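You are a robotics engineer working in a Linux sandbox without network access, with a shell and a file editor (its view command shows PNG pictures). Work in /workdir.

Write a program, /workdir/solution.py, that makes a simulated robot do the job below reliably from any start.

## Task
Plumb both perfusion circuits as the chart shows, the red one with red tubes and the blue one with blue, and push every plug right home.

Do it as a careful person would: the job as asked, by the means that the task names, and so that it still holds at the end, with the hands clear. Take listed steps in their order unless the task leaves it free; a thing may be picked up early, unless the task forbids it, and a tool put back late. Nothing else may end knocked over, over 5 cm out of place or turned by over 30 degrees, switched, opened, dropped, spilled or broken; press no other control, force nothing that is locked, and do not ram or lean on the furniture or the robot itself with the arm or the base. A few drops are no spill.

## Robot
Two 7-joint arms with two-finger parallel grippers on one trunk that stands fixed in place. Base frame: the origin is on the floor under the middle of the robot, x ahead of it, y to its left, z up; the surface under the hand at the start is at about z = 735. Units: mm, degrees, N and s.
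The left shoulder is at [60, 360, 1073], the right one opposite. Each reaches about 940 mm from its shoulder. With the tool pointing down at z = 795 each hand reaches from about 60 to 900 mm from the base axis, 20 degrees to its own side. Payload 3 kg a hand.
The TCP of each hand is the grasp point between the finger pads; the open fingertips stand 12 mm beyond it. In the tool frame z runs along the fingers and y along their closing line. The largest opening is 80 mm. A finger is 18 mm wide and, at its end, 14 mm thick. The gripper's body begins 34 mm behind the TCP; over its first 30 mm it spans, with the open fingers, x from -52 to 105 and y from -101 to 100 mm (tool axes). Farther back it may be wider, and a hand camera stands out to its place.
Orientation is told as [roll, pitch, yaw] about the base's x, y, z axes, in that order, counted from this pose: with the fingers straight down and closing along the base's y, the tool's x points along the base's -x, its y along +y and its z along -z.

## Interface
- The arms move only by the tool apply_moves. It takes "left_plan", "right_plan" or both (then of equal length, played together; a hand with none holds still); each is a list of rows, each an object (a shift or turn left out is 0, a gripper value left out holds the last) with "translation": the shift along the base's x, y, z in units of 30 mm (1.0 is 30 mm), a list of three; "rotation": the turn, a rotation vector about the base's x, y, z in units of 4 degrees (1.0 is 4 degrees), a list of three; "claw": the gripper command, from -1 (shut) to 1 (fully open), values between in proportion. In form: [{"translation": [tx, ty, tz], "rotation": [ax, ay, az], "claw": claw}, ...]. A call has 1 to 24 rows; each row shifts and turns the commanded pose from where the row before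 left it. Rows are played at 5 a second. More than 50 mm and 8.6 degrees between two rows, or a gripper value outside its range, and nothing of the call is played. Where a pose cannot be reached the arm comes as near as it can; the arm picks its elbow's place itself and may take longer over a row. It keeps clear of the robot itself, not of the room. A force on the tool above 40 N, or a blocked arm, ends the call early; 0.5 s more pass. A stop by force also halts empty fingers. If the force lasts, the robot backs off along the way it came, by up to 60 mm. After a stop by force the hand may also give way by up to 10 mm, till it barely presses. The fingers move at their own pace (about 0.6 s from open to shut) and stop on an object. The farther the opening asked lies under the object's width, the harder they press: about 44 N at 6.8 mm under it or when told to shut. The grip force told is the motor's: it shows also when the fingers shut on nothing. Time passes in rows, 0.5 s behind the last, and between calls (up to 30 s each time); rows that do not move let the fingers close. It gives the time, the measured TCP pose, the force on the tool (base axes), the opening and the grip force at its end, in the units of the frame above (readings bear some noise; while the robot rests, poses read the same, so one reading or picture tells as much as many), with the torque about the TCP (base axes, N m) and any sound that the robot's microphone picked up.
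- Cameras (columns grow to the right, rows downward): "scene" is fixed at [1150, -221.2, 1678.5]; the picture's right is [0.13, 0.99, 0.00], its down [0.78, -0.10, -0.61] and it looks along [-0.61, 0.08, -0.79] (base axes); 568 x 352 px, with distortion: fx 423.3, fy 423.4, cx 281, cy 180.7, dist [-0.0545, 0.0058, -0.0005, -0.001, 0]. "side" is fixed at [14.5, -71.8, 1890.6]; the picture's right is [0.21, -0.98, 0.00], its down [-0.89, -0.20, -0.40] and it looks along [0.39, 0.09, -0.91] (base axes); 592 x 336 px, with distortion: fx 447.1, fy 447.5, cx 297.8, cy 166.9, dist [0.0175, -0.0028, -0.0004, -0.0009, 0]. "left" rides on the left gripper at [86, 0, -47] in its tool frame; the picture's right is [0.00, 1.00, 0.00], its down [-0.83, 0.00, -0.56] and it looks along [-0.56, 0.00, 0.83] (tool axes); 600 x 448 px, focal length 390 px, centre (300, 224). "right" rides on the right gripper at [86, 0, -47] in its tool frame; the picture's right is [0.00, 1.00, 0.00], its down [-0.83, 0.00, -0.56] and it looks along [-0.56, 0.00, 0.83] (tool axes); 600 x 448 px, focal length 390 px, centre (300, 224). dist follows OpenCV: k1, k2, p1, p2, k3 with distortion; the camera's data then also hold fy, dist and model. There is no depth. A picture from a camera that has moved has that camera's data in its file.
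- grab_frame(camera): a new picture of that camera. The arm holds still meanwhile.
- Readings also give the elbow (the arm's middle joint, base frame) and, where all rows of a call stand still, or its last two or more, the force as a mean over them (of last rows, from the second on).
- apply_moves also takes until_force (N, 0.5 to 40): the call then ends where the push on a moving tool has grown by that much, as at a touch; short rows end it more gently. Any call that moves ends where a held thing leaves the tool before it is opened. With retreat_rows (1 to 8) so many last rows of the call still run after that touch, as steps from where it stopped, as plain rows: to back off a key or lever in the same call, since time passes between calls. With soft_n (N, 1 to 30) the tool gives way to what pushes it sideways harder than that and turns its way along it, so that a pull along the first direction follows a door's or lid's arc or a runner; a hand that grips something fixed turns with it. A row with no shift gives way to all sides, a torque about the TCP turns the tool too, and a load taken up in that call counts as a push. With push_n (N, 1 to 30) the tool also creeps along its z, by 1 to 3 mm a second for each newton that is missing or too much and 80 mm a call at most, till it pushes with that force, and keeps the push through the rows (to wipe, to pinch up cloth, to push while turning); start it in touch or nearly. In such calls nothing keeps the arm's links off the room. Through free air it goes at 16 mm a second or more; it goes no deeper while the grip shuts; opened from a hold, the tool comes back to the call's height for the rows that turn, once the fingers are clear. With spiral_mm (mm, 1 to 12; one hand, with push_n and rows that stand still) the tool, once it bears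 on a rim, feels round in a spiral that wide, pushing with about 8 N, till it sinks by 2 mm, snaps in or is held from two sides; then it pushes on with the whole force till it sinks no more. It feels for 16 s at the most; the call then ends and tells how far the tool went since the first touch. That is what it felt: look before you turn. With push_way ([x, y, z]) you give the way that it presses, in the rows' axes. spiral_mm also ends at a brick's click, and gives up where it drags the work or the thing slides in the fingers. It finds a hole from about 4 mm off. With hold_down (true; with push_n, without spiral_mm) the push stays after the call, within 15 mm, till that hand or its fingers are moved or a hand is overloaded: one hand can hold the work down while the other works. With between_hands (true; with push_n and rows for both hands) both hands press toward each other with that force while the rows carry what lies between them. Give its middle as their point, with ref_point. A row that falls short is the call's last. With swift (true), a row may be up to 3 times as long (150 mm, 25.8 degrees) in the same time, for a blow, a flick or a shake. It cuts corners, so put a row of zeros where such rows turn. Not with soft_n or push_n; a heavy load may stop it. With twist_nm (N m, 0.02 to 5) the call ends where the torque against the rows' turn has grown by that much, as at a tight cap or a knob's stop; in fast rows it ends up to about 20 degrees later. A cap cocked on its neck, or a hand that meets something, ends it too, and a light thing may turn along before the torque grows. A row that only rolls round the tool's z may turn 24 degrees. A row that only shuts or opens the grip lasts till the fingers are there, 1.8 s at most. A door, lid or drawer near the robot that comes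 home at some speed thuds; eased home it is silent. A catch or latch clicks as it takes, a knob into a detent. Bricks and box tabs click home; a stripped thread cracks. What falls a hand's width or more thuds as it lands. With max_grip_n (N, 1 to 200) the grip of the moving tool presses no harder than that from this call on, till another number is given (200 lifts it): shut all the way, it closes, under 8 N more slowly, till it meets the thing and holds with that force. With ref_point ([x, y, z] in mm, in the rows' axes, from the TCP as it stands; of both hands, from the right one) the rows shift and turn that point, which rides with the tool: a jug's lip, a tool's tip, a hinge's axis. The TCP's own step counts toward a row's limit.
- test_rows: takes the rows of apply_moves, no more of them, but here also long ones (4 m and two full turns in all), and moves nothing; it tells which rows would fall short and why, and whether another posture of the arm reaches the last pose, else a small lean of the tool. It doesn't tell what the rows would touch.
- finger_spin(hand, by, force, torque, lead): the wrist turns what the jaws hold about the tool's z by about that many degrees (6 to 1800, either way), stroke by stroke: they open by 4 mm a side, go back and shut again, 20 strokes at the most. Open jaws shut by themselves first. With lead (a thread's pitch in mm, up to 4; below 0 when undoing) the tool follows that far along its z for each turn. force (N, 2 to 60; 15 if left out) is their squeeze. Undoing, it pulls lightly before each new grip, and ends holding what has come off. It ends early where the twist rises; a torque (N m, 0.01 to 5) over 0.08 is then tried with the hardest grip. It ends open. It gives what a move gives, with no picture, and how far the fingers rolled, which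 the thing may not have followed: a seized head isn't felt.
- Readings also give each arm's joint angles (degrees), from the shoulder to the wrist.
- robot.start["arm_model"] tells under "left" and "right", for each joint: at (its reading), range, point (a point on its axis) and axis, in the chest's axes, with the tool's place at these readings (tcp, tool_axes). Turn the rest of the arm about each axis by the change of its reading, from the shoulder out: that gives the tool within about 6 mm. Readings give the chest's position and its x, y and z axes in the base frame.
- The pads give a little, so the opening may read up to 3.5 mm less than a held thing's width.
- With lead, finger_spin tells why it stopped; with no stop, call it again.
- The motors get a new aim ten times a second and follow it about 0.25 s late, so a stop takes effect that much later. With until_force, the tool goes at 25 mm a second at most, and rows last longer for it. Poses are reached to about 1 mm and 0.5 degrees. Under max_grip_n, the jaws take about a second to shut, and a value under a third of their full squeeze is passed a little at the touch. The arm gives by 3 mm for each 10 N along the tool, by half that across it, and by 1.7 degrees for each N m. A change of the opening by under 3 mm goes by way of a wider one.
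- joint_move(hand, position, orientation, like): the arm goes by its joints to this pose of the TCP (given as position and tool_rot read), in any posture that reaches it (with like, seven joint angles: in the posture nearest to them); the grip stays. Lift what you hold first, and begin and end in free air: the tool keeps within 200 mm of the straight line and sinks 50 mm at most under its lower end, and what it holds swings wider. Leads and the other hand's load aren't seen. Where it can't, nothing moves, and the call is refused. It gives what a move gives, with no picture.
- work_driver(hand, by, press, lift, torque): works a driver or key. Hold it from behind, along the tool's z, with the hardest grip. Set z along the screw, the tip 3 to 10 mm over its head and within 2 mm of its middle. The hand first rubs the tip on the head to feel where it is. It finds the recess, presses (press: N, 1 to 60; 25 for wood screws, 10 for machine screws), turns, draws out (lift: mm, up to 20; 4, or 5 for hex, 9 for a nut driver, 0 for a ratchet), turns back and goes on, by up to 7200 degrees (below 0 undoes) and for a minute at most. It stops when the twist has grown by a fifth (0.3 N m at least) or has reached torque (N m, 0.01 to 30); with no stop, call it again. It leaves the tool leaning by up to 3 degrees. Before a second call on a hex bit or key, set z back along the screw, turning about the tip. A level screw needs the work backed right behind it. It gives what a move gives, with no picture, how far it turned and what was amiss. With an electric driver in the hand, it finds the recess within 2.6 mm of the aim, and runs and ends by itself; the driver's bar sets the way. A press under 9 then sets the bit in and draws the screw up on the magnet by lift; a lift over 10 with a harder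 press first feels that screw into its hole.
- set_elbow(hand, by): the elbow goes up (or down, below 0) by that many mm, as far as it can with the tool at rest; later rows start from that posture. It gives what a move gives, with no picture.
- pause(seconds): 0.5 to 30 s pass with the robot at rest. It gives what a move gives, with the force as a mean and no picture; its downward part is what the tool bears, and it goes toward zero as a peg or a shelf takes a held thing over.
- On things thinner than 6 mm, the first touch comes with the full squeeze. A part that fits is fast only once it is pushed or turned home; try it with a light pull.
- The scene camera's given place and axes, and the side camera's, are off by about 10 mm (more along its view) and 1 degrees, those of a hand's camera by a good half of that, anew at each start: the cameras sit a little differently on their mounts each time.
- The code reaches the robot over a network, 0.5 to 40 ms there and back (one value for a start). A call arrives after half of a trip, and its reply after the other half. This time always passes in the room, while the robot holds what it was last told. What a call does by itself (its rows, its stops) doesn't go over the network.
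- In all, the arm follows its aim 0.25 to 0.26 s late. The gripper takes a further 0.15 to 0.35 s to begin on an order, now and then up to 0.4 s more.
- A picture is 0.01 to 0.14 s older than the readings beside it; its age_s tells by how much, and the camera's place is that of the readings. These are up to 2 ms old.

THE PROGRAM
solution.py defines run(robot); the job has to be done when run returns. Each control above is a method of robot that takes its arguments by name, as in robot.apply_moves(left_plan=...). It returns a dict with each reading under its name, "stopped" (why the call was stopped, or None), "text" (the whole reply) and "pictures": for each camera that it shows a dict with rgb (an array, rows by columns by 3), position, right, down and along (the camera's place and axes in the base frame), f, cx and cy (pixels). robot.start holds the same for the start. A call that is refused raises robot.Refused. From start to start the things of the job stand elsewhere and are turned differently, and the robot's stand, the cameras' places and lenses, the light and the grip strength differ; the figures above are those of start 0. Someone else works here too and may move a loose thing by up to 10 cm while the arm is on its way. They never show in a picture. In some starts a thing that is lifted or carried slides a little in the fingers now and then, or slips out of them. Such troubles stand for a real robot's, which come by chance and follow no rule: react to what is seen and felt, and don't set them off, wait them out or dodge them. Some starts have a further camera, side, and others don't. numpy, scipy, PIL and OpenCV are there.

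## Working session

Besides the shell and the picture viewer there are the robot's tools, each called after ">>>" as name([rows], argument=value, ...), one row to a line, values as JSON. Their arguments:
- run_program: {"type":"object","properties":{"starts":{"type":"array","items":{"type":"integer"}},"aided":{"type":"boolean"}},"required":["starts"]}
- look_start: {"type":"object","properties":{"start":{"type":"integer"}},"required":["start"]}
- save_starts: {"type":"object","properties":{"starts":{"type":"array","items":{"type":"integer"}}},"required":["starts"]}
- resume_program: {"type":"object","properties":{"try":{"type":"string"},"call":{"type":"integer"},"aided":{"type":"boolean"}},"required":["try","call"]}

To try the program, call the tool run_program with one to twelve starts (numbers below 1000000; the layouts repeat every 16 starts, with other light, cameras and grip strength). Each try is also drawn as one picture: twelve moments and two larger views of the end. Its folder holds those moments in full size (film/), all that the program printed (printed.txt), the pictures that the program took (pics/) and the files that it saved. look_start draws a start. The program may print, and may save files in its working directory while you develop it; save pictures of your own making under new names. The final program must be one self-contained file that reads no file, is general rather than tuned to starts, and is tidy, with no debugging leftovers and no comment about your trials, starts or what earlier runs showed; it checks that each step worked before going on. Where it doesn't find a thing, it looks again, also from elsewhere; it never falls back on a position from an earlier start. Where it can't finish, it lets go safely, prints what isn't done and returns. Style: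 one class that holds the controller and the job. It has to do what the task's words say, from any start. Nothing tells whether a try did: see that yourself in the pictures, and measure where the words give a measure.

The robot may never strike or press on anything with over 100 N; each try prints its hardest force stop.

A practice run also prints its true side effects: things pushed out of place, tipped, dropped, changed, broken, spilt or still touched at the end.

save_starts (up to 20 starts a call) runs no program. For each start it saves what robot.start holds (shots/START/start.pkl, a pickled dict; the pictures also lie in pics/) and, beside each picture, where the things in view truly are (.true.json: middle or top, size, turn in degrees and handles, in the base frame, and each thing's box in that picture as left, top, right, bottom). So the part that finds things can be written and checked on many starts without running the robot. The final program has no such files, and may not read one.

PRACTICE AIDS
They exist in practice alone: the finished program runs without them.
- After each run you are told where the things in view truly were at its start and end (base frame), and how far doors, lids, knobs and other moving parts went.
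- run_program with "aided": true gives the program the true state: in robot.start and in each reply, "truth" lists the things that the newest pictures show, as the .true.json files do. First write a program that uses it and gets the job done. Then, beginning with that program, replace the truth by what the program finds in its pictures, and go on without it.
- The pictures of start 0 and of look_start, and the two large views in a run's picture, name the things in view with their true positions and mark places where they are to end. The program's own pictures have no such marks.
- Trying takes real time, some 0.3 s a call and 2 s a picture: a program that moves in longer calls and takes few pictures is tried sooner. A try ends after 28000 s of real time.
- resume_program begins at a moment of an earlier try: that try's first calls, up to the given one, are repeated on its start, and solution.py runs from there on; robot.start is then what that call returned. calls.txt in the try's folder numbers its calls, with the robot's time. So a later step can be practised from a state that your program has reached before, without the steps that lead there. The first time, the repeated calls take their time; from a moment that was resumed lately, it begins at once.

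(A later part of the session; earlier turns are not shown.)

```bash
cd /workdir; cat src/p0_head.py src/p1_move.py
```

```text
"""Plumbs the red and the blue perfusion circuit, each with the arm on its side.

Places on the rig are given as (u, v, z): u away from the robot, v from the rig's middle line
out to the circuit's own side, z above the plate's foot. Headings are in degrees: 0 points at
the robot, 90 outward and 180 at the chart. A plug is told by its tip and its axis, which points
the way it goes in. A pose is a pair of the TCP's place and the tool's axes.
"""
import re
import time
from collections import Counter
from contextlib import suppress
from itertools import product, takewhile
from types import SimpleNamespace

import cv2
import numpy as np
from scipy.ndimage import map_coordinates, maximum_filter
from scipy.optimize import least_squares
from scipy.spatial.transform import Rotation

UP = np.array([0.0, 0.0, 1.0])
TOOL_DOWN = np.diag([-1.0, 1.0, -1.0])
TABLE = 735.0
SIDE = {"left": 1, "right": -1}
OTHER = {"left": "right", "right": "left"}
COLOUR = {"left": "red", "right": "blue"}

PORTS = {
    "FEED": (109.5, 185, 88), "WASTE": (-20.7, 185, 88),
    "PUMP IN": (83.6, 89, 50), "PUMP OUT": (83.6, 41, 50),
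    "TRAP IN": (-30.8, 30, 50.2), "TRAP OUT": (-30.8, 74, 50.2),
    "CHIP IN": (-115.8, 90, 42.2), "CHIP OUT": (-115.8, 146, 42.2),
}
LINKS = [("PUMP IN", "FEED"), ("PUMP OUT", "TRAP IN"), ("CHIP IN", "TRAP OUT"), ("CHIP OUT", "WASTE")]
# Ways to bring a tube's first plug in, best first: the stance, the heading along which the free end
# is laid down, the plug's tilt aloft, and how far the hand faces along that heading aloft (0 to 1).
# A stance is the heading from a port to the hand; at the pump it is the hand's roll about the plug.
LAYS = {
    "PUMP IN": [(15, 0, -35, 1), (22, 0, -35, 1), (15, 0, 0, 1)],
    "PUMP OUT": [(0, 4, -35, 1), (10, 4, -35, 1), (0, 4, 0, 1)],
    "CHIP IN": [(-60, 95, 45, 1), (-45, 95, 45, 1), (-60, 95, 0, 1), (-70, 90, 0, 0.5), (-45, 90, 45, 0.5)],
    "CHIP OUT": [(-33, 95, 45, 1), (-22, 95, 45, 1), (-40, 95, 45, 1), (-10, 95, 45, 1), (-38, 100, 0, 1),
                 (-38, 118, 0, 0), (-42, 124, 0, 0)],
}
STANCES = {"FEED": (100, 80, 120, 60), "WASTE": (85, 70, 100, 120), "TRAP IN": (0, -12, -25, -40),
           "TRAP OUT": (0, -12, 15, 30, 45), **{port: [lay[0] for lay in lays] for port, lays in LAYS.items()}}
# Stops on the way down: distance from the goal, height above it, and the shares left of the tilt and the yaw.
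UPRIGHT_DESCENT = ((100, 230, 1, 1), (100, 92, 1, 1), (65, 65, 0.6, 0.8), (32, 47, 0.3, 0.4), (0, 30, 0, 0))
LEVEL_DESCENT = ((135, 250, 1, 1), (135, 115, 1, 1), (70, 55, 0.4, 1), (28, 20, 0, 0.5), (22, 8, 0, 0))
TABLE_DESCENT = ((170, 280, 1, 1), (170, 170, 1, 1), (90, 90, 0.5, 1), (35, 25, 0, 1))
# Angles between a held plug and the fingers: those that suit the ports, and those that only serve to shift a tube.
SLANTS, STEEP_SLANTS = (45, 50, 40, 55, 62, 70), (80, 90, 100, 110)
# Where a hand camera looks: a place on the rig, and the distance, heading and tilt from which it does.
RIG_OUTLOOKS = (
    [((-20, 60, 50), 330, 0, 25), ((10, 90, 50), 260, -30, 48), ((-10, 110, 50), 260, 90, 40),
     ((-10, 110, 50), 250, 160, 10)],
    [((60, 140, 60), 280, 90, 15), ((-60, 110, 50), 280, -60, 20), ((50, 70, 50), 300, 10, 45)],
    [((0, 100, 50), 380, 120, 25), ((0, 100, 50), 380, -20, 35), ((0, 100, 50), 320, 60, 30)],
)
TABLE_OUTLOOKS = [((-40, 320, 0), 400, 0, 14), ((0, 370, 0), 400, 45, 25), ((100, 340, 0), 400, 100, 15)]
SEARCH_AREAS = [(-110, 330), (130, 330), (0, 480), (-60, 130), (60, 130), (-100, 0)]
BEARINGS = [(90, 28), (-60, 22), (170, 15), (20, 25), (130, 30), (60, 10), (-20, 30), (-110, 25)]
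BLOCKS = [(-155, 157, -222, 222, 8), (-140, -92, 73, 163, 21), (-128, -103, 81, 156, 42),
          (-50, -16, 15, 90, 50), (83.6, 148, 19, 112, 78)]
DRUMS = [(109.5, 185, 20, 88), (-20.7, 185, 20, 88), (109.5, 185, 25, 65), (-20.7, 185, 25, 65), (122, 65, 24, 89)]
CAMERA_AT = np.array([86.0, 0.0, -47.0])
CAMERA_ALONG = np.array([-0.56, 0.0, 0.83])
CAMERA_TILT = 34.0
FINGER_ROW = 375
ELBOW = (40, 167)
BODY_RADIUS, BODY_HALF, TIP_AHEAD = 6.7, 11.0, 19.0
NOZZLE, PLUG_LENGTH, TUBE_LENGTH = 8.0, 38.0, 220.0
OPENING, HOVER, CARRY_HEIGHT, NEAREST_ALOFT, ENOUGH_LEEWAY = 24.0, 12.0, 1080.0, 370.0, 10.0
ATTEMPTS = 10


class Plumber:
    """The controller of both arms and the plumbing job."""

    def __init__(self, robot):
        self.robot = robot
        self.reading = robot.start
        self.model = {hand: {name: np.array(value, float) for name, value in model.items()}
                      for hand, model in robot.start["arm_model"].items() if hand in SIDE}
        self.rng = np.random.default_rng(0)
        self.origin = np.array([550.0, 0.0, TABLE])
        self.turn = np.eye(3)
        self.size = 1.0
        self.mount = {hand: np.zeros(6) for hand in SIDE}
        self.balance = {}
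        self.probes = self.plug_probes()
        self.aim = {hand: self.pose(hand) for hand in SIDE}
        self.heard = []
        self.seated = set()
        self.proud = {}
        self.loose = {hand: [] for hand in SIDE}
        self.trail = []
        self.shunned = []
        self.grasps_tried = []
        self.lays_tried = Counter()
        self.port_offset = {key: np.zeros(3) for key in product(SIDE, PORTS)}

    @staticmethod
    def unit(v):
        return v / np.maximum(np.linalg.norm(v, axis=-1, keepdims=True), 1e-9)

    def place(self, hand, uvz):
        """Base coordinates of a place on the side of this hand's circuit."""
        return self.origin + (np.asarray(uvz, float) * [1, SIDE[hand], 1]) @ self.turn.T

    def local(self, hand, point):
        return (point - self.origin) @ self.turn * [1, SIDE[hand], 1]

    def heading(self, hand, degrees):
        a = np.radians(degrees)
        return self.turn @ [-np.cos(a), SIDE[hand] * np.sin(a), 0]

    def port(self, hand, name):
        """The middle of a port's mouth and the way into it."""
        way = self.turn[:, 0] if name.startswith("PUMP") else -UP
        return self.place(hand, self.size * np.array(PORTS[name])) + self.port_offset[hand, name], way


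    # ------------------------------------------------------------------ the arms' geometry

    @staticmethod
    def spin(axis, degrees):
        return Rotation.from_rotvec(np.radians(degrees) * axis).as_matrix()

    @staticmethod
    def tool_axes(axis, side, slant):
        """The tool that holds a plug of this axis at a slant to its fingers, with the camera on that side."""
        a = np.radians(slant)
        x, z = np.sin(a) * axis + np.cos(a) * side, np.cos(a) * axis - np.sin(a) * side
        return np.stack([x, np.cross(z, x), z], 1)

    @staticmethod
    def subdivide(poses, step=25.0, angle=6.0):
        """The path through these poses, without the first, in steps of at most that length and angle."""
        path = []
        for (p0, r0), (p1, r1) in zip(poses, poses[1:]):
            turn = Rotation.from_matrix(r1 @ r0.T).as_rotvec()
            count = int(max(np.linalg.norm(p1 - p0) / step, np.degrees(np.linalg.norm(turn)) / angle)) + 1
            shares = np.arange(1, count + 1)[:, None] / count
            path += zip(p0 + shares * (p1 - p0), Rotation.from_rotvec(shares * turn).as_matrix() @ r0)
        return path

    @staticmethod
    def hand_shape(opening):
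        """Balls (x, y, z, radius) that outline the fingers, the gripper, its camera and the wrist."""
        balls = [(x * (9 + (12 - z) / 25), side * (opening / 2 + y * (14 + (12 - z) / 4)), z, (12 - z) / 25)
                 for x, side, y, z in product((-1, 1), (-1, 1), (0, 1), (12, 2, -10, -22, -34))]
        balls += [(side * x, y, z, 13) for side, y in product((-1, 1), range(-90, 91, 15))
                  for x, z in ((12, -45), (12, -68), (21, -100) if abs(y) < 50 else (12, -90))]
        balls += [(-44, y, z, 11) for y, z in product((-10, 10), (-58, -79))]
        balls += [(x, y, z, 5) for y, (x, z) in product((-15, 0, 15), ((97, -53), (113, -75), (93, -88), (77, -66)))]
        balls += [(60, 0, -88, 14), (0, 70, -132, 25)] + [(0, 0, z, 52) for z in (-150, -200, -250)]
        return np.array(balls)

    def room_distance(self, points, aloft=False):
        """Signed distance to all that an arm must not touch; aloft, also to wherever tubes may be."""
        u, v, z = np.moveaxis((points - self.origin) @ self.turn, -1, 0)
        chart = np.max([0.87 * (168 + 0.57 * z - u), np.abs(v) - 360, z - 275, 22 - z], axis=0)
        surroundings = np.minimum(v + 655, np.maximum(655 - v, z - 200))
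        arm_feet = np.maximum(np.hypot(points[..., 0] - 60, np.abs(points[..., 1]) - 360) - 75, z - 400)
        distance = np.min([chart, surroundings, arm_feet], axis=0)
        if aloft:
            arches = 175 if self.seated else 100
            return np.min([distance, z - 40, np.max([np.abs(u) - 170, np.abs(v) - 240, z - arches], axis=0)], axis=0)
        for key in self.seated:
            mouth, way = self.port(*key)
            spine = mouth + np.clip((points - mouth) @ way, -25, 0)[..., None] * way
            distance = np.minimum(distance, np.linalg.norm(points - spine, axis=-1) - BODY_RADIUS)
        return np.minimum(distance, self.rig_distance(points))

    def clearance(self, poses, opening, aloft=False):
        """How far the hand stays from the room at each of these poses."""
        balls = self.hand_shape(opening)
        places, turns = map(np.array, zip(*poses))
        points = places[:, None] + balls[:, :3] @ turns.transpose(0, 2, 1)
        return (self.room_distance(points, aloft) - balls[:, 3]).min(1)

    def chain(self, hand, q):
        """For a batch of joint angles: the TCP, the tool's axes, and each joint's place and axis."""
        model, chest = self.model[hand], np.array(self.reading["chest position"])
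        turn, shift, joints, axes = np.tile(np.eye(3), (len(q), 1, 1)), chest, [], []
        for point, axis, angle in zip(model["point"], self.unit(model["axis"]), (q - model["at"]).T):
            joints.append(turn @ point + shift)
            axes.append(turn @ axis)
            turn = turn @ Rotation.from_rotvec(np.radians(angle)[:, None] * axis).as_matrix()
            shift = joints[-1] - turn @ point
        return turn @ model["tcp"] + shift, turn @ model["tool_axes"].T, np.stack(joints, 1), np.stack(axes, 1)

    def converge(self, hand, q, pose, rounds, shy=0.0):
        """Steps joint angles toward a pose as the robot does; shy ones also shrink from their limits.

        Gives the angles and their leeway in degrees, which is negative where the pose isn't reached.
        """
        low, high = self.model[hand]["range"].T
        for i in range(rounds):
            tcp, tool, joints, axes = self.chain(hand, q)
            skew = pose[1] @ tool.transpose(0, 2, 1)
            miss = np.c_[(pose[0] - tcp) / 300, Rotation.from_matrix(skew).as_rotvec()]
            jacobian = np.concatenate([np.cross(axes, tcp[:, None] - joints) / 300, axes], 2)
            gram = jacobian.transpose(0, 2, 1) @ jacobian + 1e-3 * np.eye(6)
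            urge = np.radians(np.maximum(low + 35 - q, 0) ** 2 - np.maximum(q - high + 35, 0) ** 2) / 35
            urge = urge * shy * (i < rounds - 3)
            rest = np.linalg.solve(gram, (miss - (urge[:, None] @ jacobian)[:, 0])[..., None])
            step = np.degrees(urge + (jacobian @ rest)[..., 0])
            q = np.clip(q + step * 20 / np.maximum(np.abs(step).max(1, keepdims=True), 20), low, high)
        leeway = np.minimum(np.minimum(q - low, high - q).min(1), 150 * np.sqrt(np.linalg.eigvalsh(gram)[:, 0]))
        leeway = np.min([leeway, self.arm_clearance(joints) / 2, 155 - np.abs(q[:, 4]),
                         2 * (q[:, 3] - ELBOW[0]), 2 * (ELBOW[1] - q[:, 3]),
                         *(np.abs(q - refused).max(1) - 15 for refused in self.shunned)], axis=0)
        return q, np.where(np.linalg.norm(miss, axis=1) < 0.015, leeway, -1)

    def arm_clearance(self, joints):
        forearm = joints[:, 3:4] + np.linspace(0, 1, 4)[:, None] * (joints[:, 4:5] - joints[:, 3:4])
        return self.room_distance(forearm).min(1) - 75

    def posture(self, hand, before, guided=(), after=()):
        """How the arm best follows a path, or None if it cannot.

        On the guided stretch the joints are told where to go; before and after it the robot moves them least.
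        Gives the first joint angles, the guided poses each with its angles, and the least leeway on the way.
        """
        now = self.angles(hand)
        seeds = [0, 0, 0, 120, 0, 60, -45] + self.rng.normal(size=(48, 7)) * [55, 35, 55, 15, 55, 25, 90]
        seeds = np.clip(np.r_[[now] * 2, seeds], *self.model[hand]["range"].T)
        q, leeway = self.converge(hand, seeds, before[0], 30, np.arange(len(seeds))[:, None] % 2)
        track = q[:, None]
        legs = (self.subdivide(before, 40, 10), self.subdivide([before[-1], *guided], 100, 22),
                self.subdivide([[*before, *guided][-1], *after], 40, 10))
        for pose, shy in [(pose, shy) for leg, shy in zip(legs, (0, 0.2, 0)) for pose in leg]:
            track, leeway = track[leeway > 0], leeway[leeway > 0]
            if not len(track):
                return None
            q, here = self.converge(hand, track[:, -1], pose, 7 if shy else 3, shy)
            jerk = np.abs(q - track[:, -1]).max(1)
            track, leeway = np.concatenate([track, q[:, None]], 1), np.min([leeway, here, 60 - jerk], axis=0)
        awkward = 0.03 * np.abs(track[:, 0, [2, 4]]).sum(1) + 0.02 * np.linalg.norm(track[:, 0] - now, axis=1)
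        best = np.argmax(np.minimum(leeway, 18) + np.minimum(leeway, 6) - awkward - 100 * (leeway <= 0))
        if leeway[best] <= 0:
            return None
        return SimpleNamespace(q=track[best, 0], leeway=leeway[best],
                               waypoints=list(zip(track[best, 1 + len(legs[0]):], legs[1])))

    def reachable(self, hand, poses):
        """As much of a path as the arm can follow from its present posture, but its first leg in any case."""
        q, steps = self.angles(hand)[None], self.subdivide([self.aim[hand]] + poses, 15)
        first_leg = len(self.subdivide([self.aim[hand], poses[0]], 15))
        for count, pose in enumerate(steps):
            q, (leeway,) = self.converge(hand, q, pose, 3)
            if leeway < 3 and count >= first_leg:
                return steps[:count]
        return steps

    # ------------------------------------------------------------------ moving

    def act(self, name, **arguments):
        """Calls the robot, keeps its readings and notes what its microphone heard."""
        reply = getattr(self.robot, name)(**arguments)
        if "time" in reply:
            self.reading = reply
        self.heard += re.findall(r"snap|pop", " ".join(re.findall(r"heard: (.*)", reply["text"])))
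        return reply

    def pose(self, hand):
        turn = Rotation.from_euler("xyz", self.reading[hand + "_tool_rot"], degrees=True).as_matrix()
        return np.array(self.reading[hand + "_position"], float), turn @ TOOL_DOWN

    def angles(self, hand):
        return np.array(self.reading[hand + "_joint angles"], float)

    def set_claw(self, hand, opening):
        self.act("apply_moves", **{hand + "_plan": [{"claw": opening / 40 - 1}]})
        return self.reading[hand + "_grip_width"]

    def follow(self, hand, poses, step=25.0, **options):
        """Moves the tool straight from pose to pose; gives how far short of the last one it ends."""
        path = [self.aim[hand]] + self.subdivide([self.aim[hand]] + poses, step)
        rows = [{"translation": ((p1 - p0) / 30).tolist(),
                 "rotation": (Rotation.from_matrix(r1 @ r0.T).as_rotvec(degrees=True) / 4).tolist()}
                for (p0, r0), (p1, r1) in zip(path, path[1:])] + [{}]
        stopped = any(self.act("apply_moves", **{hand + "_plan": rows[i:i + 24]}, **options)["stopped"]
                      for i in range(0, len(rows), 24))
        shortfall = np.linalg.norm(self.pose(hand)[0] - path[-1][0])
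        self.aim[hand] = self.pose(hand) if stopped or shortfall > 6 else path[-1]
        return shortfall

    def move(self, hand, poses, slack=6.0):
        if self.follow(hand, poses, 18) > slack:
            raise RuntimeError("the hand did not get where it was sent")

    def route(self, hand, goal, first_try):
        """The postures through which the joints can swing to the goal clear of the room and the tubes, if any."""
        now, (low, high) = self.angles(hand), self.model[hand]["range"].T
        other_hand = self.pose(OTHER[hand])[0]

        def sweep(vias):
            q = np.concatenate([np.linspace(now, vias, 12, False, axis=1), np.linspace(vias, goal, 13, axis=1)], 1)
            tcp, tool, joints, _ = self.chain(hand, q.reshape(-1, 7))
            box = np.c_[tcp - np.minimum(tcp[0], tcp[-1]) + [50, 200, 50], np.maximum(tcp[0], tcp[-1]) + 200 - tcp]
            gaps = np.min([self.clearance(zip(tcp, tool), 40, aloft=True), self.arm_clearance(joints) + 10,
                           box.min(1), np.linalg.norm(tcp - other_hand, axis=1) - 280], axis=0)
            places = np.concatenate([q, tcp.reshape(len(q), -1, 3) / 3], 2)
            return gaps.reshape(len(q), -1), np.linalg.norm(np.diff(places, axis=1), axis=2)

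        def score(vias):
            gaps, strides = sweep(vias)
            intrusion = np.maximum(12 - gaps, 0)
            cramp = np.maximum(12 - np.minimum(vias - low, high - vias), 0).sum(1)
            return -(strides * (1 + (intrusion[:, 1:] + intrusion[:, :-1]) / 4)).sum(1) - 100 * cramp

        via = (now + goal) / 2
        if first_try and sweep(via[None])[0].min() > 5:
            return [goal]
        via = self.climb(score, via + self.rng.normal(size=7) * 25 * (not first_try), [30] * 7, 7 if first_try else 4)
        gaps = sweep(via[None])[0][0]
        return [via, goal] if gaps.min() > min(gaps[0], gaps[-1], 0) - 10 else []

    def swing(self, hand, goal, pose=None):
        """Moves the joints straight to these angles, in stages that keep the tool on its way; False if refused."""
        now = self.angles(hand)
        stages = np.linspace(now, goal, int(np.abs(goal - now)[:6].max() / 80) + 2)[1:]
        poses = list(zip(*self.chain(hand, stages)[:2]))
        for like, (place, turn) in zip(stages, poses[:-1] + [pose or poses[-1]]):
            tool_rot = Rotation.from_matrix(turn @ TOOL_DOWN).as_euler("xyz", degrees=True)
            origin = self.angles(hand), self.aim[hand]
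            try:
                reply = self.act("joint_move", hand=hand, position=place.tolist(), orientation=tool_rot.tolist(),
                                 like=like.tolist())
            except self.robot.Refused:
                return False
            self.trail.append(origin)
            self.aim[hand] = self.pose(hand) if reply["stopped"] else (place, turn)
            if reply["stopped"]:
                raise RuntimeError("the arm was stopped on its way")
        return True

    def travel(self, hand, pose, q):
        """Goes through free air to a pose in that posture; if there is no way, shuns the posture and gives False."""
        for attempt in range(4):
            route = self.route(hand, q, attempt == 0)
            if route and all(self.swing(hand, via) for via in route[:-1]) and self.swing(hand, q, pose):
                return True
        self.shunned.append(q)
        return False

    def go(self, hand, pose):
        """Goes through free air to a pose in whichever posture suits it; False if it is out of reach."""
        arms = takewhile(bool, (self.posture(hand, [pose]) for _ in range(3)))
        return any(self.travel(hand, pose, arm.q) for arm in arms)

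    def holds(self, hand):
        return 2 < self.reading[hand + "_grip_width"] < 17

    def carry(self, hand, waypoints, slack=6.0):
        """Takes the held plug through poses, each with the joint angles to have there or with None."""
        for q, pose in waypoints:
            if q is None or not self.swing(hand, q, pose):
                self.trail.append((None, self.aim[hand]))
                self.move(hand, [pose], slack)
            if not self.holds(hand):
                raise RuntimeError("the plug slipped out of the fingers")
```

```bash
cd /workdir; cat src/p2_see.py src/p3_plug.py
```

```text
    # ------------------------------------------------------------------ pictures

    def view(self, camera, picture):
        """A picture with its brightness and with how red and how blue each pixel is."""
        rgb = picture["rgb"].astype(np.float32) + 6
        if camera not in self.balance:
            grey = np.median((rgb / rgb.mean(2, keepdims=True))[rgb.min(2) > 60], axis=0)
            self.balance[camera] = (1 / grey).astype(np.float32)
        r, g, b = (rgb * self.balance[camera]).transpose(2, 0, 1)
        tint = {"red": np.clip((0.85 - np.maximum(g, b) / r) / 0.38, 0, 1),
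                "blue": np.clip((0.85 - r / b) / 0.35, 0, 1) * (b > g)}
        return SimpleNamespace(
            camera=camera, value=rgb.max(2), tint=tint, coloured=np.maximum(*tint.values()),
            eye=np.array(picture["position"], float),
            axes=np.stack([picture["right"], picture["down"], picture["along"]], 1),
            f=picture["f"], centre=np.array([picture["cx"], picture["cy"]]),
            k1=picture["dist"][0] if "dist" in picture else 0.0)

    def optics(self, view):
        """Where the camera truly was, and its axes."""
        mount = self.mount.get(view.camera, np.zeros(6))
        return view.eye + view.axes @ mount[:3], view.axes @ Rotation.from_rotvec(mount[3:]).as_matrix()

    def project(self, view, points):
        eye, axes = self.optics(view)
        q = (points - eye) @ axes
        xy = q[..., :2] / np.maximum(q[..., 2:], 1.0)
        if view.k1:
            xy = xy * (1 + view.k1 * np.minimum((xy ** 2).sum(-1, keepdims=True), 1))
        return xy * view.f + view.centre

    def sample(self, view, image, points):
        pixel = self.project(view, points)
        return map_coordinates(image, [pixel[..., 1], pixel[..., 0]], order=1)

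    def in_frame(self, view, points, border=6):
        x, y = np.moveaxis(self.project(view, points), -1, 0)
        return (x > border) & (x < view.value.shape[1] - border) & (y > border) & (y < FINGER_ROW)

    # ------------------------------------------------------------------ the rig

    def match_rig(self, views):
        """Places the rig roughly, by its coloured caps, pump heads, traps and chip holders."""
        marks = [(u + 12 * np.cos(a), v + 12 * np.sin(a), 87)
                 for u, v in ((109, 185), (-21, 185), (122, 65)) for a in np.arange(6) * np.pi / 3]
        marks += [(u, v, 50) for u in (-42, -22) for v in (22, 42, 62, 82)]
        marks += [(-134, v, 21) for v in (80, 100, 120, 140, 156)]

        def best(xs, ys, yaws, blur):
            grid = np.array(list(product(xs, ys, yaws)), float)
            turns = Rotation.from_rotvec(np.radians(grid[:, 2:]) * UP).as_matrix()
            score = 0
            for hand, view in product(SIDE, views):
                points = np.einsum("nij,mj->nmi", turns, np.array(marks) * [1, SIDE[hand], 1])
                points += np.c_[grid[:, :2], np.full(len(grid), TABLE)][:, None]
                tint = cv2.GaussianBlur(view.tint[COLOUR[hand]], (0, 0), blur * view.f / 500)
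                score = score + self.sample(view, tint, points).mean(1)
            return grid[np.argmax(score)]

        x, y, yaw = best(range(350, 800, 15), range(-350, 351, 15), range(-30, 31, 6), 5)
        x, y, yaw = best(x + np.arange(-15, 16, 3), y + np.arange(-15, 16, 3), yaw + np.arange(-6, 7), 2)
        self.origin = np.array([x, y, TABLE])
        self.turn = Rotation.from_rotvec(np.radians(yaw) * UP).as_matrix()

    def port_patch(self, view, key, reach):
        """The face round a port, seen square on: its points, brightness and likeness to a dark hole."""
        mouth, way = self.port(*key)
        if not self.in_frame(view, mouth) or self.unit(mouth - self.optics(view)[0]) @ way < 0.4:
            return None
        steps = np.arange(-reach - 6, reach + 6.1, 0.5)
        across = self.turn[:, 1]
        points = mouth + steps[:, None, None] * across + steps[None, :, None] * np.cross(way, across)
        value = self.sample(view, view.value, points)
        smooth = cv2.GaussianBlur(value, (0, 0), 1.6)
        ring = np.min([np.roll(smooth, (round(9 * np.cos(a)), round(9 * np.sin(a))), (0, 1))
                       for a in np.arange(12) * np.pi / 6], axis=0)
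        hole = np.clip(1 - (smooth + 10) / (ring + 10), 0, 1)
        return points, value, np.pad(hole[12:-12, 12:-12], 12)

    def sight_ports(self, view, reach):
        """The pixels of the open ports that lie within reach (mm) of where they are expected."""
        patches = {key: self.port_patch(view, key, reach) for key in self.port_offset
                   if reach < 10 or not key[1].startswith("PUMP")}
        patches = {key: patch for key, patch in patches.items() if patch}
        if not patches:
            return []
        votes = sum(maximum_filter(np.minimum(hole, 0.4), 13) for _, _, hole in patches.values())
        rows, columns = np.indices(votes.shape)
        i, j = np.unravel_index(np.argmax(cv2.GaussianBlur(votes, (0, 0), 3)), votes.shape)
        agreed = np.hypot(rows - i, columns - j) < 14
        sightings = []
        for key, (points, value, hole) in patches.items():
            i, j = np.unravel_index(np.argmax(hole * agreed), hole.shape)
            if hole[i, j] < 0.2:
                continue
            for _ in range(3):
                disc = np.hypot(rows - i, columns - j) < 8
                low, high = value[disc].min(), np.percentile(value[disc], 75)
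                weight = np.clip((high - value) / (high - low + 1) - 0.35, 0, 0.3) * disc + 1e-9
                i, j = np.average(rows, weights=weight), np.average(columns, weights=weight)
            sightings.append((view, key, self.project(view, np.average(points.reshape(-1, 3), 0, weight.ravel()))))
        return sightings

    def adjust(self, sightings, port_slack):
        """Fits the rig's pose, the ports and both camera mounts; returns each sighting's miss in pixels."""
        keys = list(self.port_offset)
        groups = {}
        for view, key, pixel in sightings:
            groups.setdefault(id(view), (view, [], []))
            groups[id(view)][1].append(key)
            groups[id(view)][2].append(pixel)
        slack = np.r_[1e3, 1e3, 1, 1, 0.01, np.tile([8, 8, 15, 0.02, 0.02, 0.02], 2), [port_slack] * 3 * len(keys)]

        def misses(x):
            self.origin = x[:3] + TABLE * UP
            self.turn = Rotation.from_rotvec(x[3] * UP).as_matrix()
            self.size = 1 + x[4]
            self.mount = dict(zip(SIDE, x[5:17].reshape(2, 6)))
            self.port_offset = dict(zip(keys, x[17:].reshape(-1, 3)))
            mouths = {key: self.port(*key)[0] for key in keys}
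            return np.concatenate([self.project(view, np.array([mouths[key] for key in seen])) - pixels
                                   for view, seen, pixels in groups.values()])

        start = np.r_[self.origin - TABLE * UP, Rotation.from_matrix(self.turn).as_rotvec()[2], self.size - 1,
                      np.ravel(list(self.mount.values())), np.zeros(3 * len(keys))]
        fit = least_squares(lambda x: np.r_[misses(x).ravel() / 0.3, x / slack], start,
                            loss="soft_l1", x_scale=np.minimum(slack, 5), max_nfev=25)
        return np.linalg.norm(misses(fit.x), axis=1)

    def calibrate(self, views):
        """Measures the ports and the camera mounts; True if every port was seen and all agrees."""
        for reach, port_slack in ((28, 0.05), (7, 0.05), (3, 0.15)):
            sightings = [s for view in views for s in self.sight_ports(view, reach)]
            if len(sightings) < 20:
                return False
            good = [s for s, miss in zip(sightings, self.adjust(sightings, port_slack)) if miss < 1]
        return (len(good) > 0.7 * len(sightings) and {key for _, key, _ in good} == set(self.port_offset)
                and all(sum(view.camera == hand for view, _, _ in good) >= 14 for hand in SIDE))

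    # ------------------------------------------------------------------ plugs in pictures

    @staticmethod
    def plug_probes():
        """Pairs of points just inside and outside the coloured outline of a plug.

        Each row: along the axis, across it, round an end's rim as seen from behind and from ahead,
        a step toward the tip in the picture, and a weight that is positive where colour is due.
        """
        probes = []
        for step, inside in product((0.7, 2.2), (1, -1)):
            for side in (1, -1):
                probes += [(t, side * (BODY_RADIUS - inside * step), 0, 0, 0, inside) for t in (-9, -5, 0, 5, 9)]
                probes.append((BODY_HALF, side * 4.4, 4.8, 4.0, -inside * step, 1.5 * inside))
                probes.append((-BODY_HALF, side * 4.8, -1.0, -4.4, inside * step, inside))
                probes.append((-23, side * (2.0 - inside * step), 0, 0, 0, inside))
            probes.append((BODY_HALF, 0, 6.5, -2.0, -inside * step, 1.5 * inside))
            probes.append((-BODY_HALF, 0, 3.5, -6.5, inside * step, 3 * inside))
            probes.append((-19, 0, 2.0, -2.5, -inside * step, 3 * inside))
        return np.array(probes)

    def plug_likeness(self, view, colour, centres, axes):
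        """How well plugs with these body centres and axes match the picture, from -1 to 1."""
        along, across, rim_behind, rim_ahead, step, weight = self.probes.T[:, :, None]
        ray = self.unit(centres - self.optics(view)[0])
        side = self.unit(np.cross(ray, axes))
        from_behind = (ray * axes).sum(1)[:, None, None] > 0
        rim = np.where(from_behind, rim_behind, -rim_ahead)
        points = (centres[:, None] + along * axes[:, None] + across * side[:, None]
                  + rim * np.cross(side, axes)[:, None] + step * np.cross(side, ray)[:, None])
        tint = self.sample(view, view.tint[colour], points)
        return (2 * tint - 1) @ weight[:, 0] / np.abs(weight).sum()

    def climb(self, score, start, spread, rounds=10):
        """Maximises a batched score by sampling ever closer round the best guesses."""
        mean, scatter = np.array(start, float), np.diag(spread)
        for _ in range(rounds):
            tries = mean + self.rng.normal(size=(160, len(scatter))) @ scatter
            tries[0] = mean
            best = tries[np.argsort(score(tries))[-20:]]
            scatter = (best - mean) / np.sqrt(len(best))
            mean = best.mean(0)
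        return mean

    def fit_plug(self, views, colour, centre, axis=None):
        """The plug that best fits the pictures near this guess, or None if under two of them show the place."""
        views = [view for view in views if self.in_frame(view, centre, 18)]
        if len(views) < 2:
            return None

        def score(x):
            centres, axes = x[:, :3], self.unit(x[:, 3:])
            spine = centres[:, None] + np.array([[-7], [7], [TIP_AHEAD]]) * axes[:, None]
            sunk = np.maximum([6.3, 6.3, 1] - self.rig_distance(spine), 0).max(1)
            return np.mean([self.plug_likeness(view, colour, centres, axes) for view in views], 0) - 0.08 * sunk

        if axis is None:
            axes = self.unit(self.rng.normal(size=(1500, 3)) * [1, 1, 0.5] - 0.2 * UP)
            tries = np.c_[centre + axes * self.rng.normal(0, 2.5, (len(axes), 1)), axes]
            tries = tries[np.argsort(-score(tries))]
            starts = [tries[0], tries[np.argmax(tries[:, 3:] @ tries[0, 3:] < 0.3)]]
        else:
            starts = [np.r_[centre, axis]]
        found = np.array([self.climb(score, x, [2, 2, 2, 0.2, 0.2, 0.3], 6) for x in starts])
        x = found[np.argmax(score(found))]
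        x = self.climb(score, np.r_[x[:3], self.unit(x[3:])], [0.7, 0.7, 1, 0.08, 0.08, 0.15], 8)
        centre, axis = x[:3], self.unit(x[3:])
        fits = [self.plug_likeness(view, colour, centre[None], axis[None])[0] for view in views]
        return SimpleNamespace(centre=centre, axis=axis, tip=centre + TIP_AHEAD * axis,
                               fit=sorted(fits)[-2], last_fit=fits[-1])

    def find_plugs(self, views, colour):
        """All plugs of this colour that show in at least two of the pictures."""
        thickness = []
        for view in views:
            mask = cv2.morphologyEx((view.tint[colour] > 0.5).astype(np.uint8), cv2.MORPH_CLOSE, np.ones((2, 2)))
            thickness.append(cv2.GaussianBlur(cv2.distanceTransform(mask, cv2.DIST_L2, 5), (0, 0), 1.5))

        def bodylike(view, depth_map, points):
            radius = self.sample(view, depth_map, points) * ((points - view.eye) @ view.axes[:, 2]) / view.f
            return np.clip(1 - np.abs(radius - 6.3) / 4.5, 0, 1)

        seeds = []
        heights = TABLE + np.arange(3, 110, 1.5)
        for view, depth_map in zip(views, thickness):
            eye, axes = self.optics(view)
            peaks = (depth_map >= maximum_filter(depth_map, 9)) & (depth_map > 2.5)
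            for y, x in np.argwhere(peaks[:FINGER_ROW]):
                ray = axes @ np.r_[([x, y] - view.centre) / view.f, 1]
                if ray[2] > -0.2:
                    continue
                points = eye + ((heights - eye[2]) / ray[2])[:, None] * ray
                likeness = np.sort([bodylike(*pair, points) for pair in zip(views, thickness)], axis=0)
                merit = likeness.sum(0) * (likeness[-2] > 0.45) * (self.rig_distance(points) > 3.5)
                tops = (merit > 0) & (merit >= maximum_filter(merit, 13))
                seeds += zip(merit[tops], points[tops])
        plugs, tried = [], []
        for _, point in sorted(seeds, key=lambda seed: -seed[0]):
            if len(tried) >= 60 or any(np.linalg.norm(point - other) < 6 for other in tried):
                continue
            tried.append(point)
            plug = self.fit_plug(views, colour, point)
            if plug and plug.fit > 0.42 and self.rig_distance(plug.centre) > 3.5:
                plugs.append(plug)
                tried.append(plug.centre)
        plugs.sort(key=lambda plug: -plug.fit)
        return [plug for i, plug in enumerate(plugs)
                if all(np.linalg.norm(plug.centre - other.centre) > 11 for other in plugs[:i])]

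    def rig_distance(self, points):
        """Signed distance to the table, the rig's plate and the parts on it."""
        u, v, z = np.moveaxis((points - self.origin) @ self.turn, -1, 0)
        v = np.abs(v)

        def solid(outside, top):
            above = z - top
            return np.hypot(np.maximum(outside, 0), np.maximum(above, 0)) + np.minimum(np.maximum(outside, above), 0)

        distance = z
        for u0, u1, v0, v1, top in BLOCKS:
            distance = np.minimum(distance, solid(np.max([u0 - u, u - u1, v0 - v, v - v1], axis=0), top))
        for u0, v0, radius, top in DRUMS:
            distance = np.minimum(distance, solid(np.hypot(u - u0, v - v0) - radius, top))
        return distance
```

```bash
cd /workdir; cat src/p4_plan.py
```

```text
    # ------------------------------------------------------------------ planning

    def grasps(self, plug, views, slants):
        """The poses in which the fingers can close on a plug's body without touching the room, with their costs.

        The hand may be rolled about the plug, or askew to it so that the fingers turn it as they close.
        """
        top = UP - 0.1 * self.turn[:, 0]
        top = self.unit(top - plug.axis * (top @ plug.axis))
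        twists = [(0, 0)] + [(sign * roll, sign * skew) for sign in (1, -1)
                             for roll, skew in ((12, 0), (30, 0), (55, 0), (85, 0), (0, 15), (0, 30))]
        options = []
        for slant, (roll, skew) in product(slants, twists):
            grasp = self.grasp(plug, self.spin(plug.axis, roll) @ top, slant, skew)
            if grasp:
                across = grasp.pose[1][:, 1]
                beside = np.array([plug.centre + t * grasp.axis + sign * (y + abs(skew) / 5) * across
                                   for t, y, sign in product(range(-15, 4, 3), range(10, 27, 2), (1, -1))])
                clutter = np.median([self.sample(view, view.coloured, beside) for view in views], 0).mean()
                grasp.cost += abs(slant - 46) / 5 + abs(roll) / 10 + abs(skew) / 2 + 100 * clutter
                grasp.cost += sum(3 + 3 * (np.abs(turn - grasp.pose[1]).max() < 0.12) for place, turn in self.grasps_tried
                                  if np.linalg.norm(place - grasp.pose[0]) < 25)
                options.append(grasp)
        return options

    def grasp(self, plug, side, slant, skew):
        """The deepest free grasp of a plug with the camera on that side of it, or None."""
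        side = self.unit(side - plug.axis * (side @ plug.axis))
        axis = self.spin(side, skew) @ plug.axis
        turn, tip = self.tool_axes(axis, side, slant), plug.centre + TIP_AHEAD * axis
        sin, cos = np.sin(np.radians(slant)), np.cos(np.radians(slant))
        bites = np.arange(9, 3, -0.5)
        places = tip - (NOZZLE + 3.7 + 9 * sin + 12 * cos) * axis + (9 * abs(cos) + 12 * sin - bites)[:, None] * side
        poses, opening = [(place, turn) for place in places], OPENING + abs(skew) / 2.5
        free = np.minimum(self.clearance(poses, opening), self.clearance(poses, 12)) > 0.7
        if not free.any():
            return None
        return SimpleNamespace(plug=plug, tip=tip, axis=axis, side=side, slant=slant, skew=skew, opening=opening,
                               pose=poses[np.argmax(free)], cost=2 * max(5 - bites[np.argmax(free)], 0))

    @staticmethod
    def grip_at(grasp, pose):
        """Where the plug lies in the tool once the fingers have closed in this pose and centred it."""
        axis = grasp.axis @ pose[1]
        return SimpleNamespace(tip=(grasp.tip - pose[0]) @ pose[1] * [1, 0, 1],
                               slant=np.degrees(np.arctan2(axis[0], axis[2])))

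    def holding(self, grip, tip, axis, side):
        """The pose that brings the held plug to this place and axis."""
        turn = self.tool_axes(axis, side, grip.slant)
        return tip - turn @ grip.tip, turn

    def stance(self, hand, port, degrees):
        """A port's mouth, the way into it and the side of it on which the camera is to be."""
        mouth, way = self.port(hand, port)
        if port.startswith("PUMP"):
            return mouth, way, self.spin(way, SIDE[hand] * degrees) @ UP
        return mouth, way, self.heading(hand, degrees)

    def exit_path(self, hand, pose, righting=35):
        """From a pose at a plug back along the fingers, then up into free air, more upright and off the shoulder."""
        place, turn = pose
        back = place - 55 * turn[:, 2]
        reach = (back - self.model[hand]["point"][0]) * [1, 1, 0]
        foot = back + max(NEAREST_ALOFT - np.linalg.norm(reach), 0) * self.unit(reach)
        upright = self.spin(np.cross(turn[:, 2], -UP), righting) @ turn
        poses = [(foot + height * UP, upright) for height in range(45, 260, 15)]
        free = self.clearance(poses, OPENING, aloft=True)
        return [(back, turn), (back + 25 * UP, turn), poses[np.argmax(free > min(15, free.max() - 5))]]

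    def lifting(self, grasp, pitch):
        """Peels a tube off the table, tipping the plug up so that whatever lies across the tube slides off."""
        place, turn = grasp.pose
        ahead = self.unit(grasp.plug.axis * [1, 1, 0])
        top = CARRY_HEIGHT - place[2]
        return [(place + share * top * UP - back * ahead, self.spin(np.cross(ahead, UP), tip * pitch) @ turn)
                for share, back, tip in ((0.12, 5, 0.1), (0.45, 55, 0.7), (0.8, 120, 1), (1, 130, 1))]

    def lowering(self, hand, stance, grip, lay, stops=None):
        """Brings a tube's first plug down before its goal, so that the free end comes to lie on the lay's heading.

        The tube trails behind the hand, which turns to its stance only once the table holds the free end.
        """
        (mouth, way, side), (_, tail, tilt, facing_tail) = stance, lay
        facing, usual_stops = (side, UPRIGHT_DESCENT) if way[2] < -0.5 else (way, LEVEL_DESCENT)
        out = self.heading(hand, tail)
        yaw = facing_tail * np.angle(complex(*-out[:2]) / complex(*facing[:2]), deg=True)
        poses = []
        for away, height, tilt_share, yaw_share in stops or usual_stops:
            lean = self.spin(UP, yaw_share * yaw) @ self.spin(np.cross(facing, UP), tilt_share * tilt)
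            poses.append(self.holding(grip, mouth + away * out + height * UP, lean @ way, lean @ side))
        return poses + [self.holding(grip, mouth - HOVER * way, way, side)]

    def arches(self, hand, anchor, stance, grip, start):
        """Ever higher paths that swing a tube's second plug round the seated end to its port, with the tube slack."""
        mouth, way, side = stance
        root, end = self.tube_root(hand, anchor), self.holding(grip, mouth - 30 * way, way, side)
        collar = grip.tip - PLUG_LENGTH * np.array([np.sin(np.radians(grip.slant)), 0, np.cos(np.radians(grip.slant))])
        first, last = (place + turn @ collar - root for place, turn in (start, end))
        flat_first, flat_last = complex(*first[:2]), complex(*last[:2])
        yaw = np.angle(complex(*end[1][:2, 1]) / complex(*start[1][:2, 1]), deg=True)
        pitch = Rotation.from_matrix(self.spin(UP, -yaw) @ end[1] @ start[1].T).as_rotvec(degrees=True)
        share = np.linspace(0, 1, 13)[1:]
        left, turned = (1 - share) ** 2, share ** 2 * (3 - 2 * share)
        radius = abs(flat_last) + left * (abs(flat_first) - abs(flat_last))
        flat = radius * np.exp(1j * (np.angle(flat_first) + turned * np.angle(flat_last / flat_first)))
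        turns = [self.spin(UP, part * yaw) @ self.spin(pitch, part) @ start[1] for part in turned]
        for rise in (35, 55, 80):
            height = last[2] + left * (first[2] - last[2]) + rise * np.sin(np.pi * share ** 0.7)
            if np.hypot(radius, height).max() < max(TUBE_LENGTH - 15, np.linalg.norm(first)):
                poses = [(root + at - turn @ collar, turn) for at, turn in zip(np.c_[flat.real, flat.imag, height], turns)]
                yield poses + [self.holding(grip, mouth - HOVER * way, way, side)]

    def tube_root(self, hand, port):
        """Where the tube leaves the plug that is seated in this port."""
        mouth, way = self.port(hand, port)
        return mouth - (PLUG_LENGTH - NOZZLE) * way

    def carrying(self, hand, stance, grip, paths):
        """The first of these paths to a port that is free, with the way in and out again; else None."""
        mouth, way, side = stance
        home = self.holding(grip, mouth + NOZZLE * way, way, side)
        leaving = [home] + self.exit_path(hand, home)[:2]
        if self.clearance([home] + self.subdivide(leaving, 10), OPENING).min() < 1:
            return None
        for path in paths:
            steps = self.subdivide(path, 15)
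            tips = np.array([place + turn @ grip.tip for place, turn in steps])
            if self.clearance(steps, 12).min() > 3 and self.room_distance(tips).min() > 6:
                return SimpleNamespace(stance=stance, path=path, leaving=leaving)
        return None

    @staticmethod
    def choose(options, assess):
        """Assesses (cost, option) pairs, cheapest first; gives the plan with the best leeway for its cost, or None."""
        best = None
        for cost, option in sorted(options, key=lambda pair: pair[0])[:150]:
            if best and best.merit > ENOUGH_LEEWAY - cost - 2:
                break
            plan = assess(*option)
            if plan and plan.leeway > 1.5:
                plan.merit = min(plan.leeway, ENOUGH_LEEWAY) - cost
                best = plan if best is None or plan.merit > best.merit else best
        return best

    def taking(self, hand, grasp, onward, guided=(), after=(), righting=35):
        """The plan to come down to a grasp and go on along a path, or None if the way down is not free."""
        approach = self.exit_path(hand, grasp.pose, righting)[::-1] + [grasp.pose]
        if self.clearance(self.subdivide(approach, 15), grasp.opening).min() < 0.5:
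            return None
        arm = self.posture(hand, approach + onward, guided, after)
        return arm and SimpleNamespace(**vars(arm), grasp=grasp, approach=approach)

    def plan_lift(self, hand, grasps):
        """The best of these grasps for lifting a loose tube, or None; tubes near the rig go first."""
        def assess(grasp, pitch):
            lift = self.lifting(grasp, pitch)
            free = self.clearance(self.subdivide([grasp.pose] + lift, 15), 12).min() > 1
            plan = self.taking(hand, grasp, lift) if free else None
            return plan and SimpleNamespace(**vars(plan), pitch=pitch)

        return self.choose([(grasp.cost + (45 - pitch) / 10 + self.local(hand, grasp.tip)[1] / 50, (grasp, pitch))
                            for grasp, pitch in product(grasps, (45, 25, 0))], assess)

    def port_lays(self, hand, port):
        """The ways to lower a plug to this port, with their costs; those tried before cost more."""
        return [(i + 2.5 * self.lays_tried[hand, lay], (self.stance(hand, port, lay[0]), lay))
                for i, lay in enumerate(LAYS[port])]

    def table_lays(self, hand):
        """The ways to lay a tube down on a free lane of the table, with their costs."""
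        lanes = np.array([self.local(hand, plug.centre)[1] for plug in self.loose[hand]])
        return [(abs(v - 420) / 40 + 4 * np.sum(np.abs(lanes - v) < 40) + 2.5 * self.lays_tried[hand, (v, tail, tilt, 1)],
                 ((self.place(hand, (u, v, 13)), -self.heading(hand, tail), UP), (v, tail, tilt, 1), TABLE_DESCENT))
                for v, (u, tail), tilt in product((380, 420, 460, 500), ((140, 0), (-140, 180)), (-30, 0))]

    def plan_lowering(self, hand, grip, lays):
        """The best of these ways to bring a tube's first plug down from aloft, or None."""
        def assess(stance, lay, stops=None):
            route = self.carrying(hand, stance, grip, [self.lowering(hand, stance, grip, lay, stops)])
            arm = route and self.posture(hand, route.path[:1], route.path[1:], route.leaving)
            return arm and SimpleNamespace(**vars(arm), **vars(route), lay=lay)

        return self.choose(lays, assess)

    def plan_fetch(self, hand, grasps, lays):
        """The best of these grasps for lifting a loose tube and bringing it down in one of these ways, or None."""
        plan = self.plan_lift(hand, grasps)
        while plan and not self.plan_lowering(hand, self.grip_at(plan.grasp, plan.grasp.pose), lays):
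            grasps = [grasp for grasp in grasps if grasp.slant != plan.grasp.slant]
            plan = self.plan_lift(hand, grasps)
        return plan

    def plan_arch(self, hand, port, anchor, grasps):
        """The best of these grasps from which the arm can bring a tube's second plug to its port, or None."""
        def assess(grasp, degrees):
            stance = self.stance(hand, port, degrees)
            grip = self.grip_at(grasp, grasp.pose)
            route = self.carrying(hand, stance, grip, self.arches(hand, anchor, stance, grip, grasp.pose))
            plan = route and self.taking(hand, grasp, route.path[:1], route.path[1:], route.leaving)
            return plan and SimpleNamespace(**vars(plan), **vars(route))

        return self.choose([(grasp.cost + 1.5 * i, (grasp, degrees))
                            for grasp, (i, degrees) in product(grasps, enumerate(STANCES[port]))], assess)

    def plan_regrasp(self, hand, port, proud, lays):
        """The best way to take the plug that stands in this port and, given lays, to draw its tube up; or None."""
        def assess(stance, lay=None):
            mouth, way, side = stance
            grasp = self.grasp(SimpleNamespace(centre=mouth - (BODY_HALF + proud) * way, axis=way), side, SLANTS[0], 0)
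            if grasp is None:
                return None
            grip = self.grip_at(grasp, grasp.pose)
            path = self.lowering(hand, stance, grip, lay)[::-1] if lay else [self.holding(grip, mouth, way, side)]
            plan = self.taking(hand, grasp, path[:1], path[1:]) or self.taking(hand, grasp, path[:1], path[1:], (), 0)
            return plan and SimpleNamespace(**vars(plan), stance=stance, path=path)

        return self.choose(lays or [(i, (self.stance(hand, port, degrees),)) for i, degrees in enumerate(STANCES[port])],
                           assess)
```

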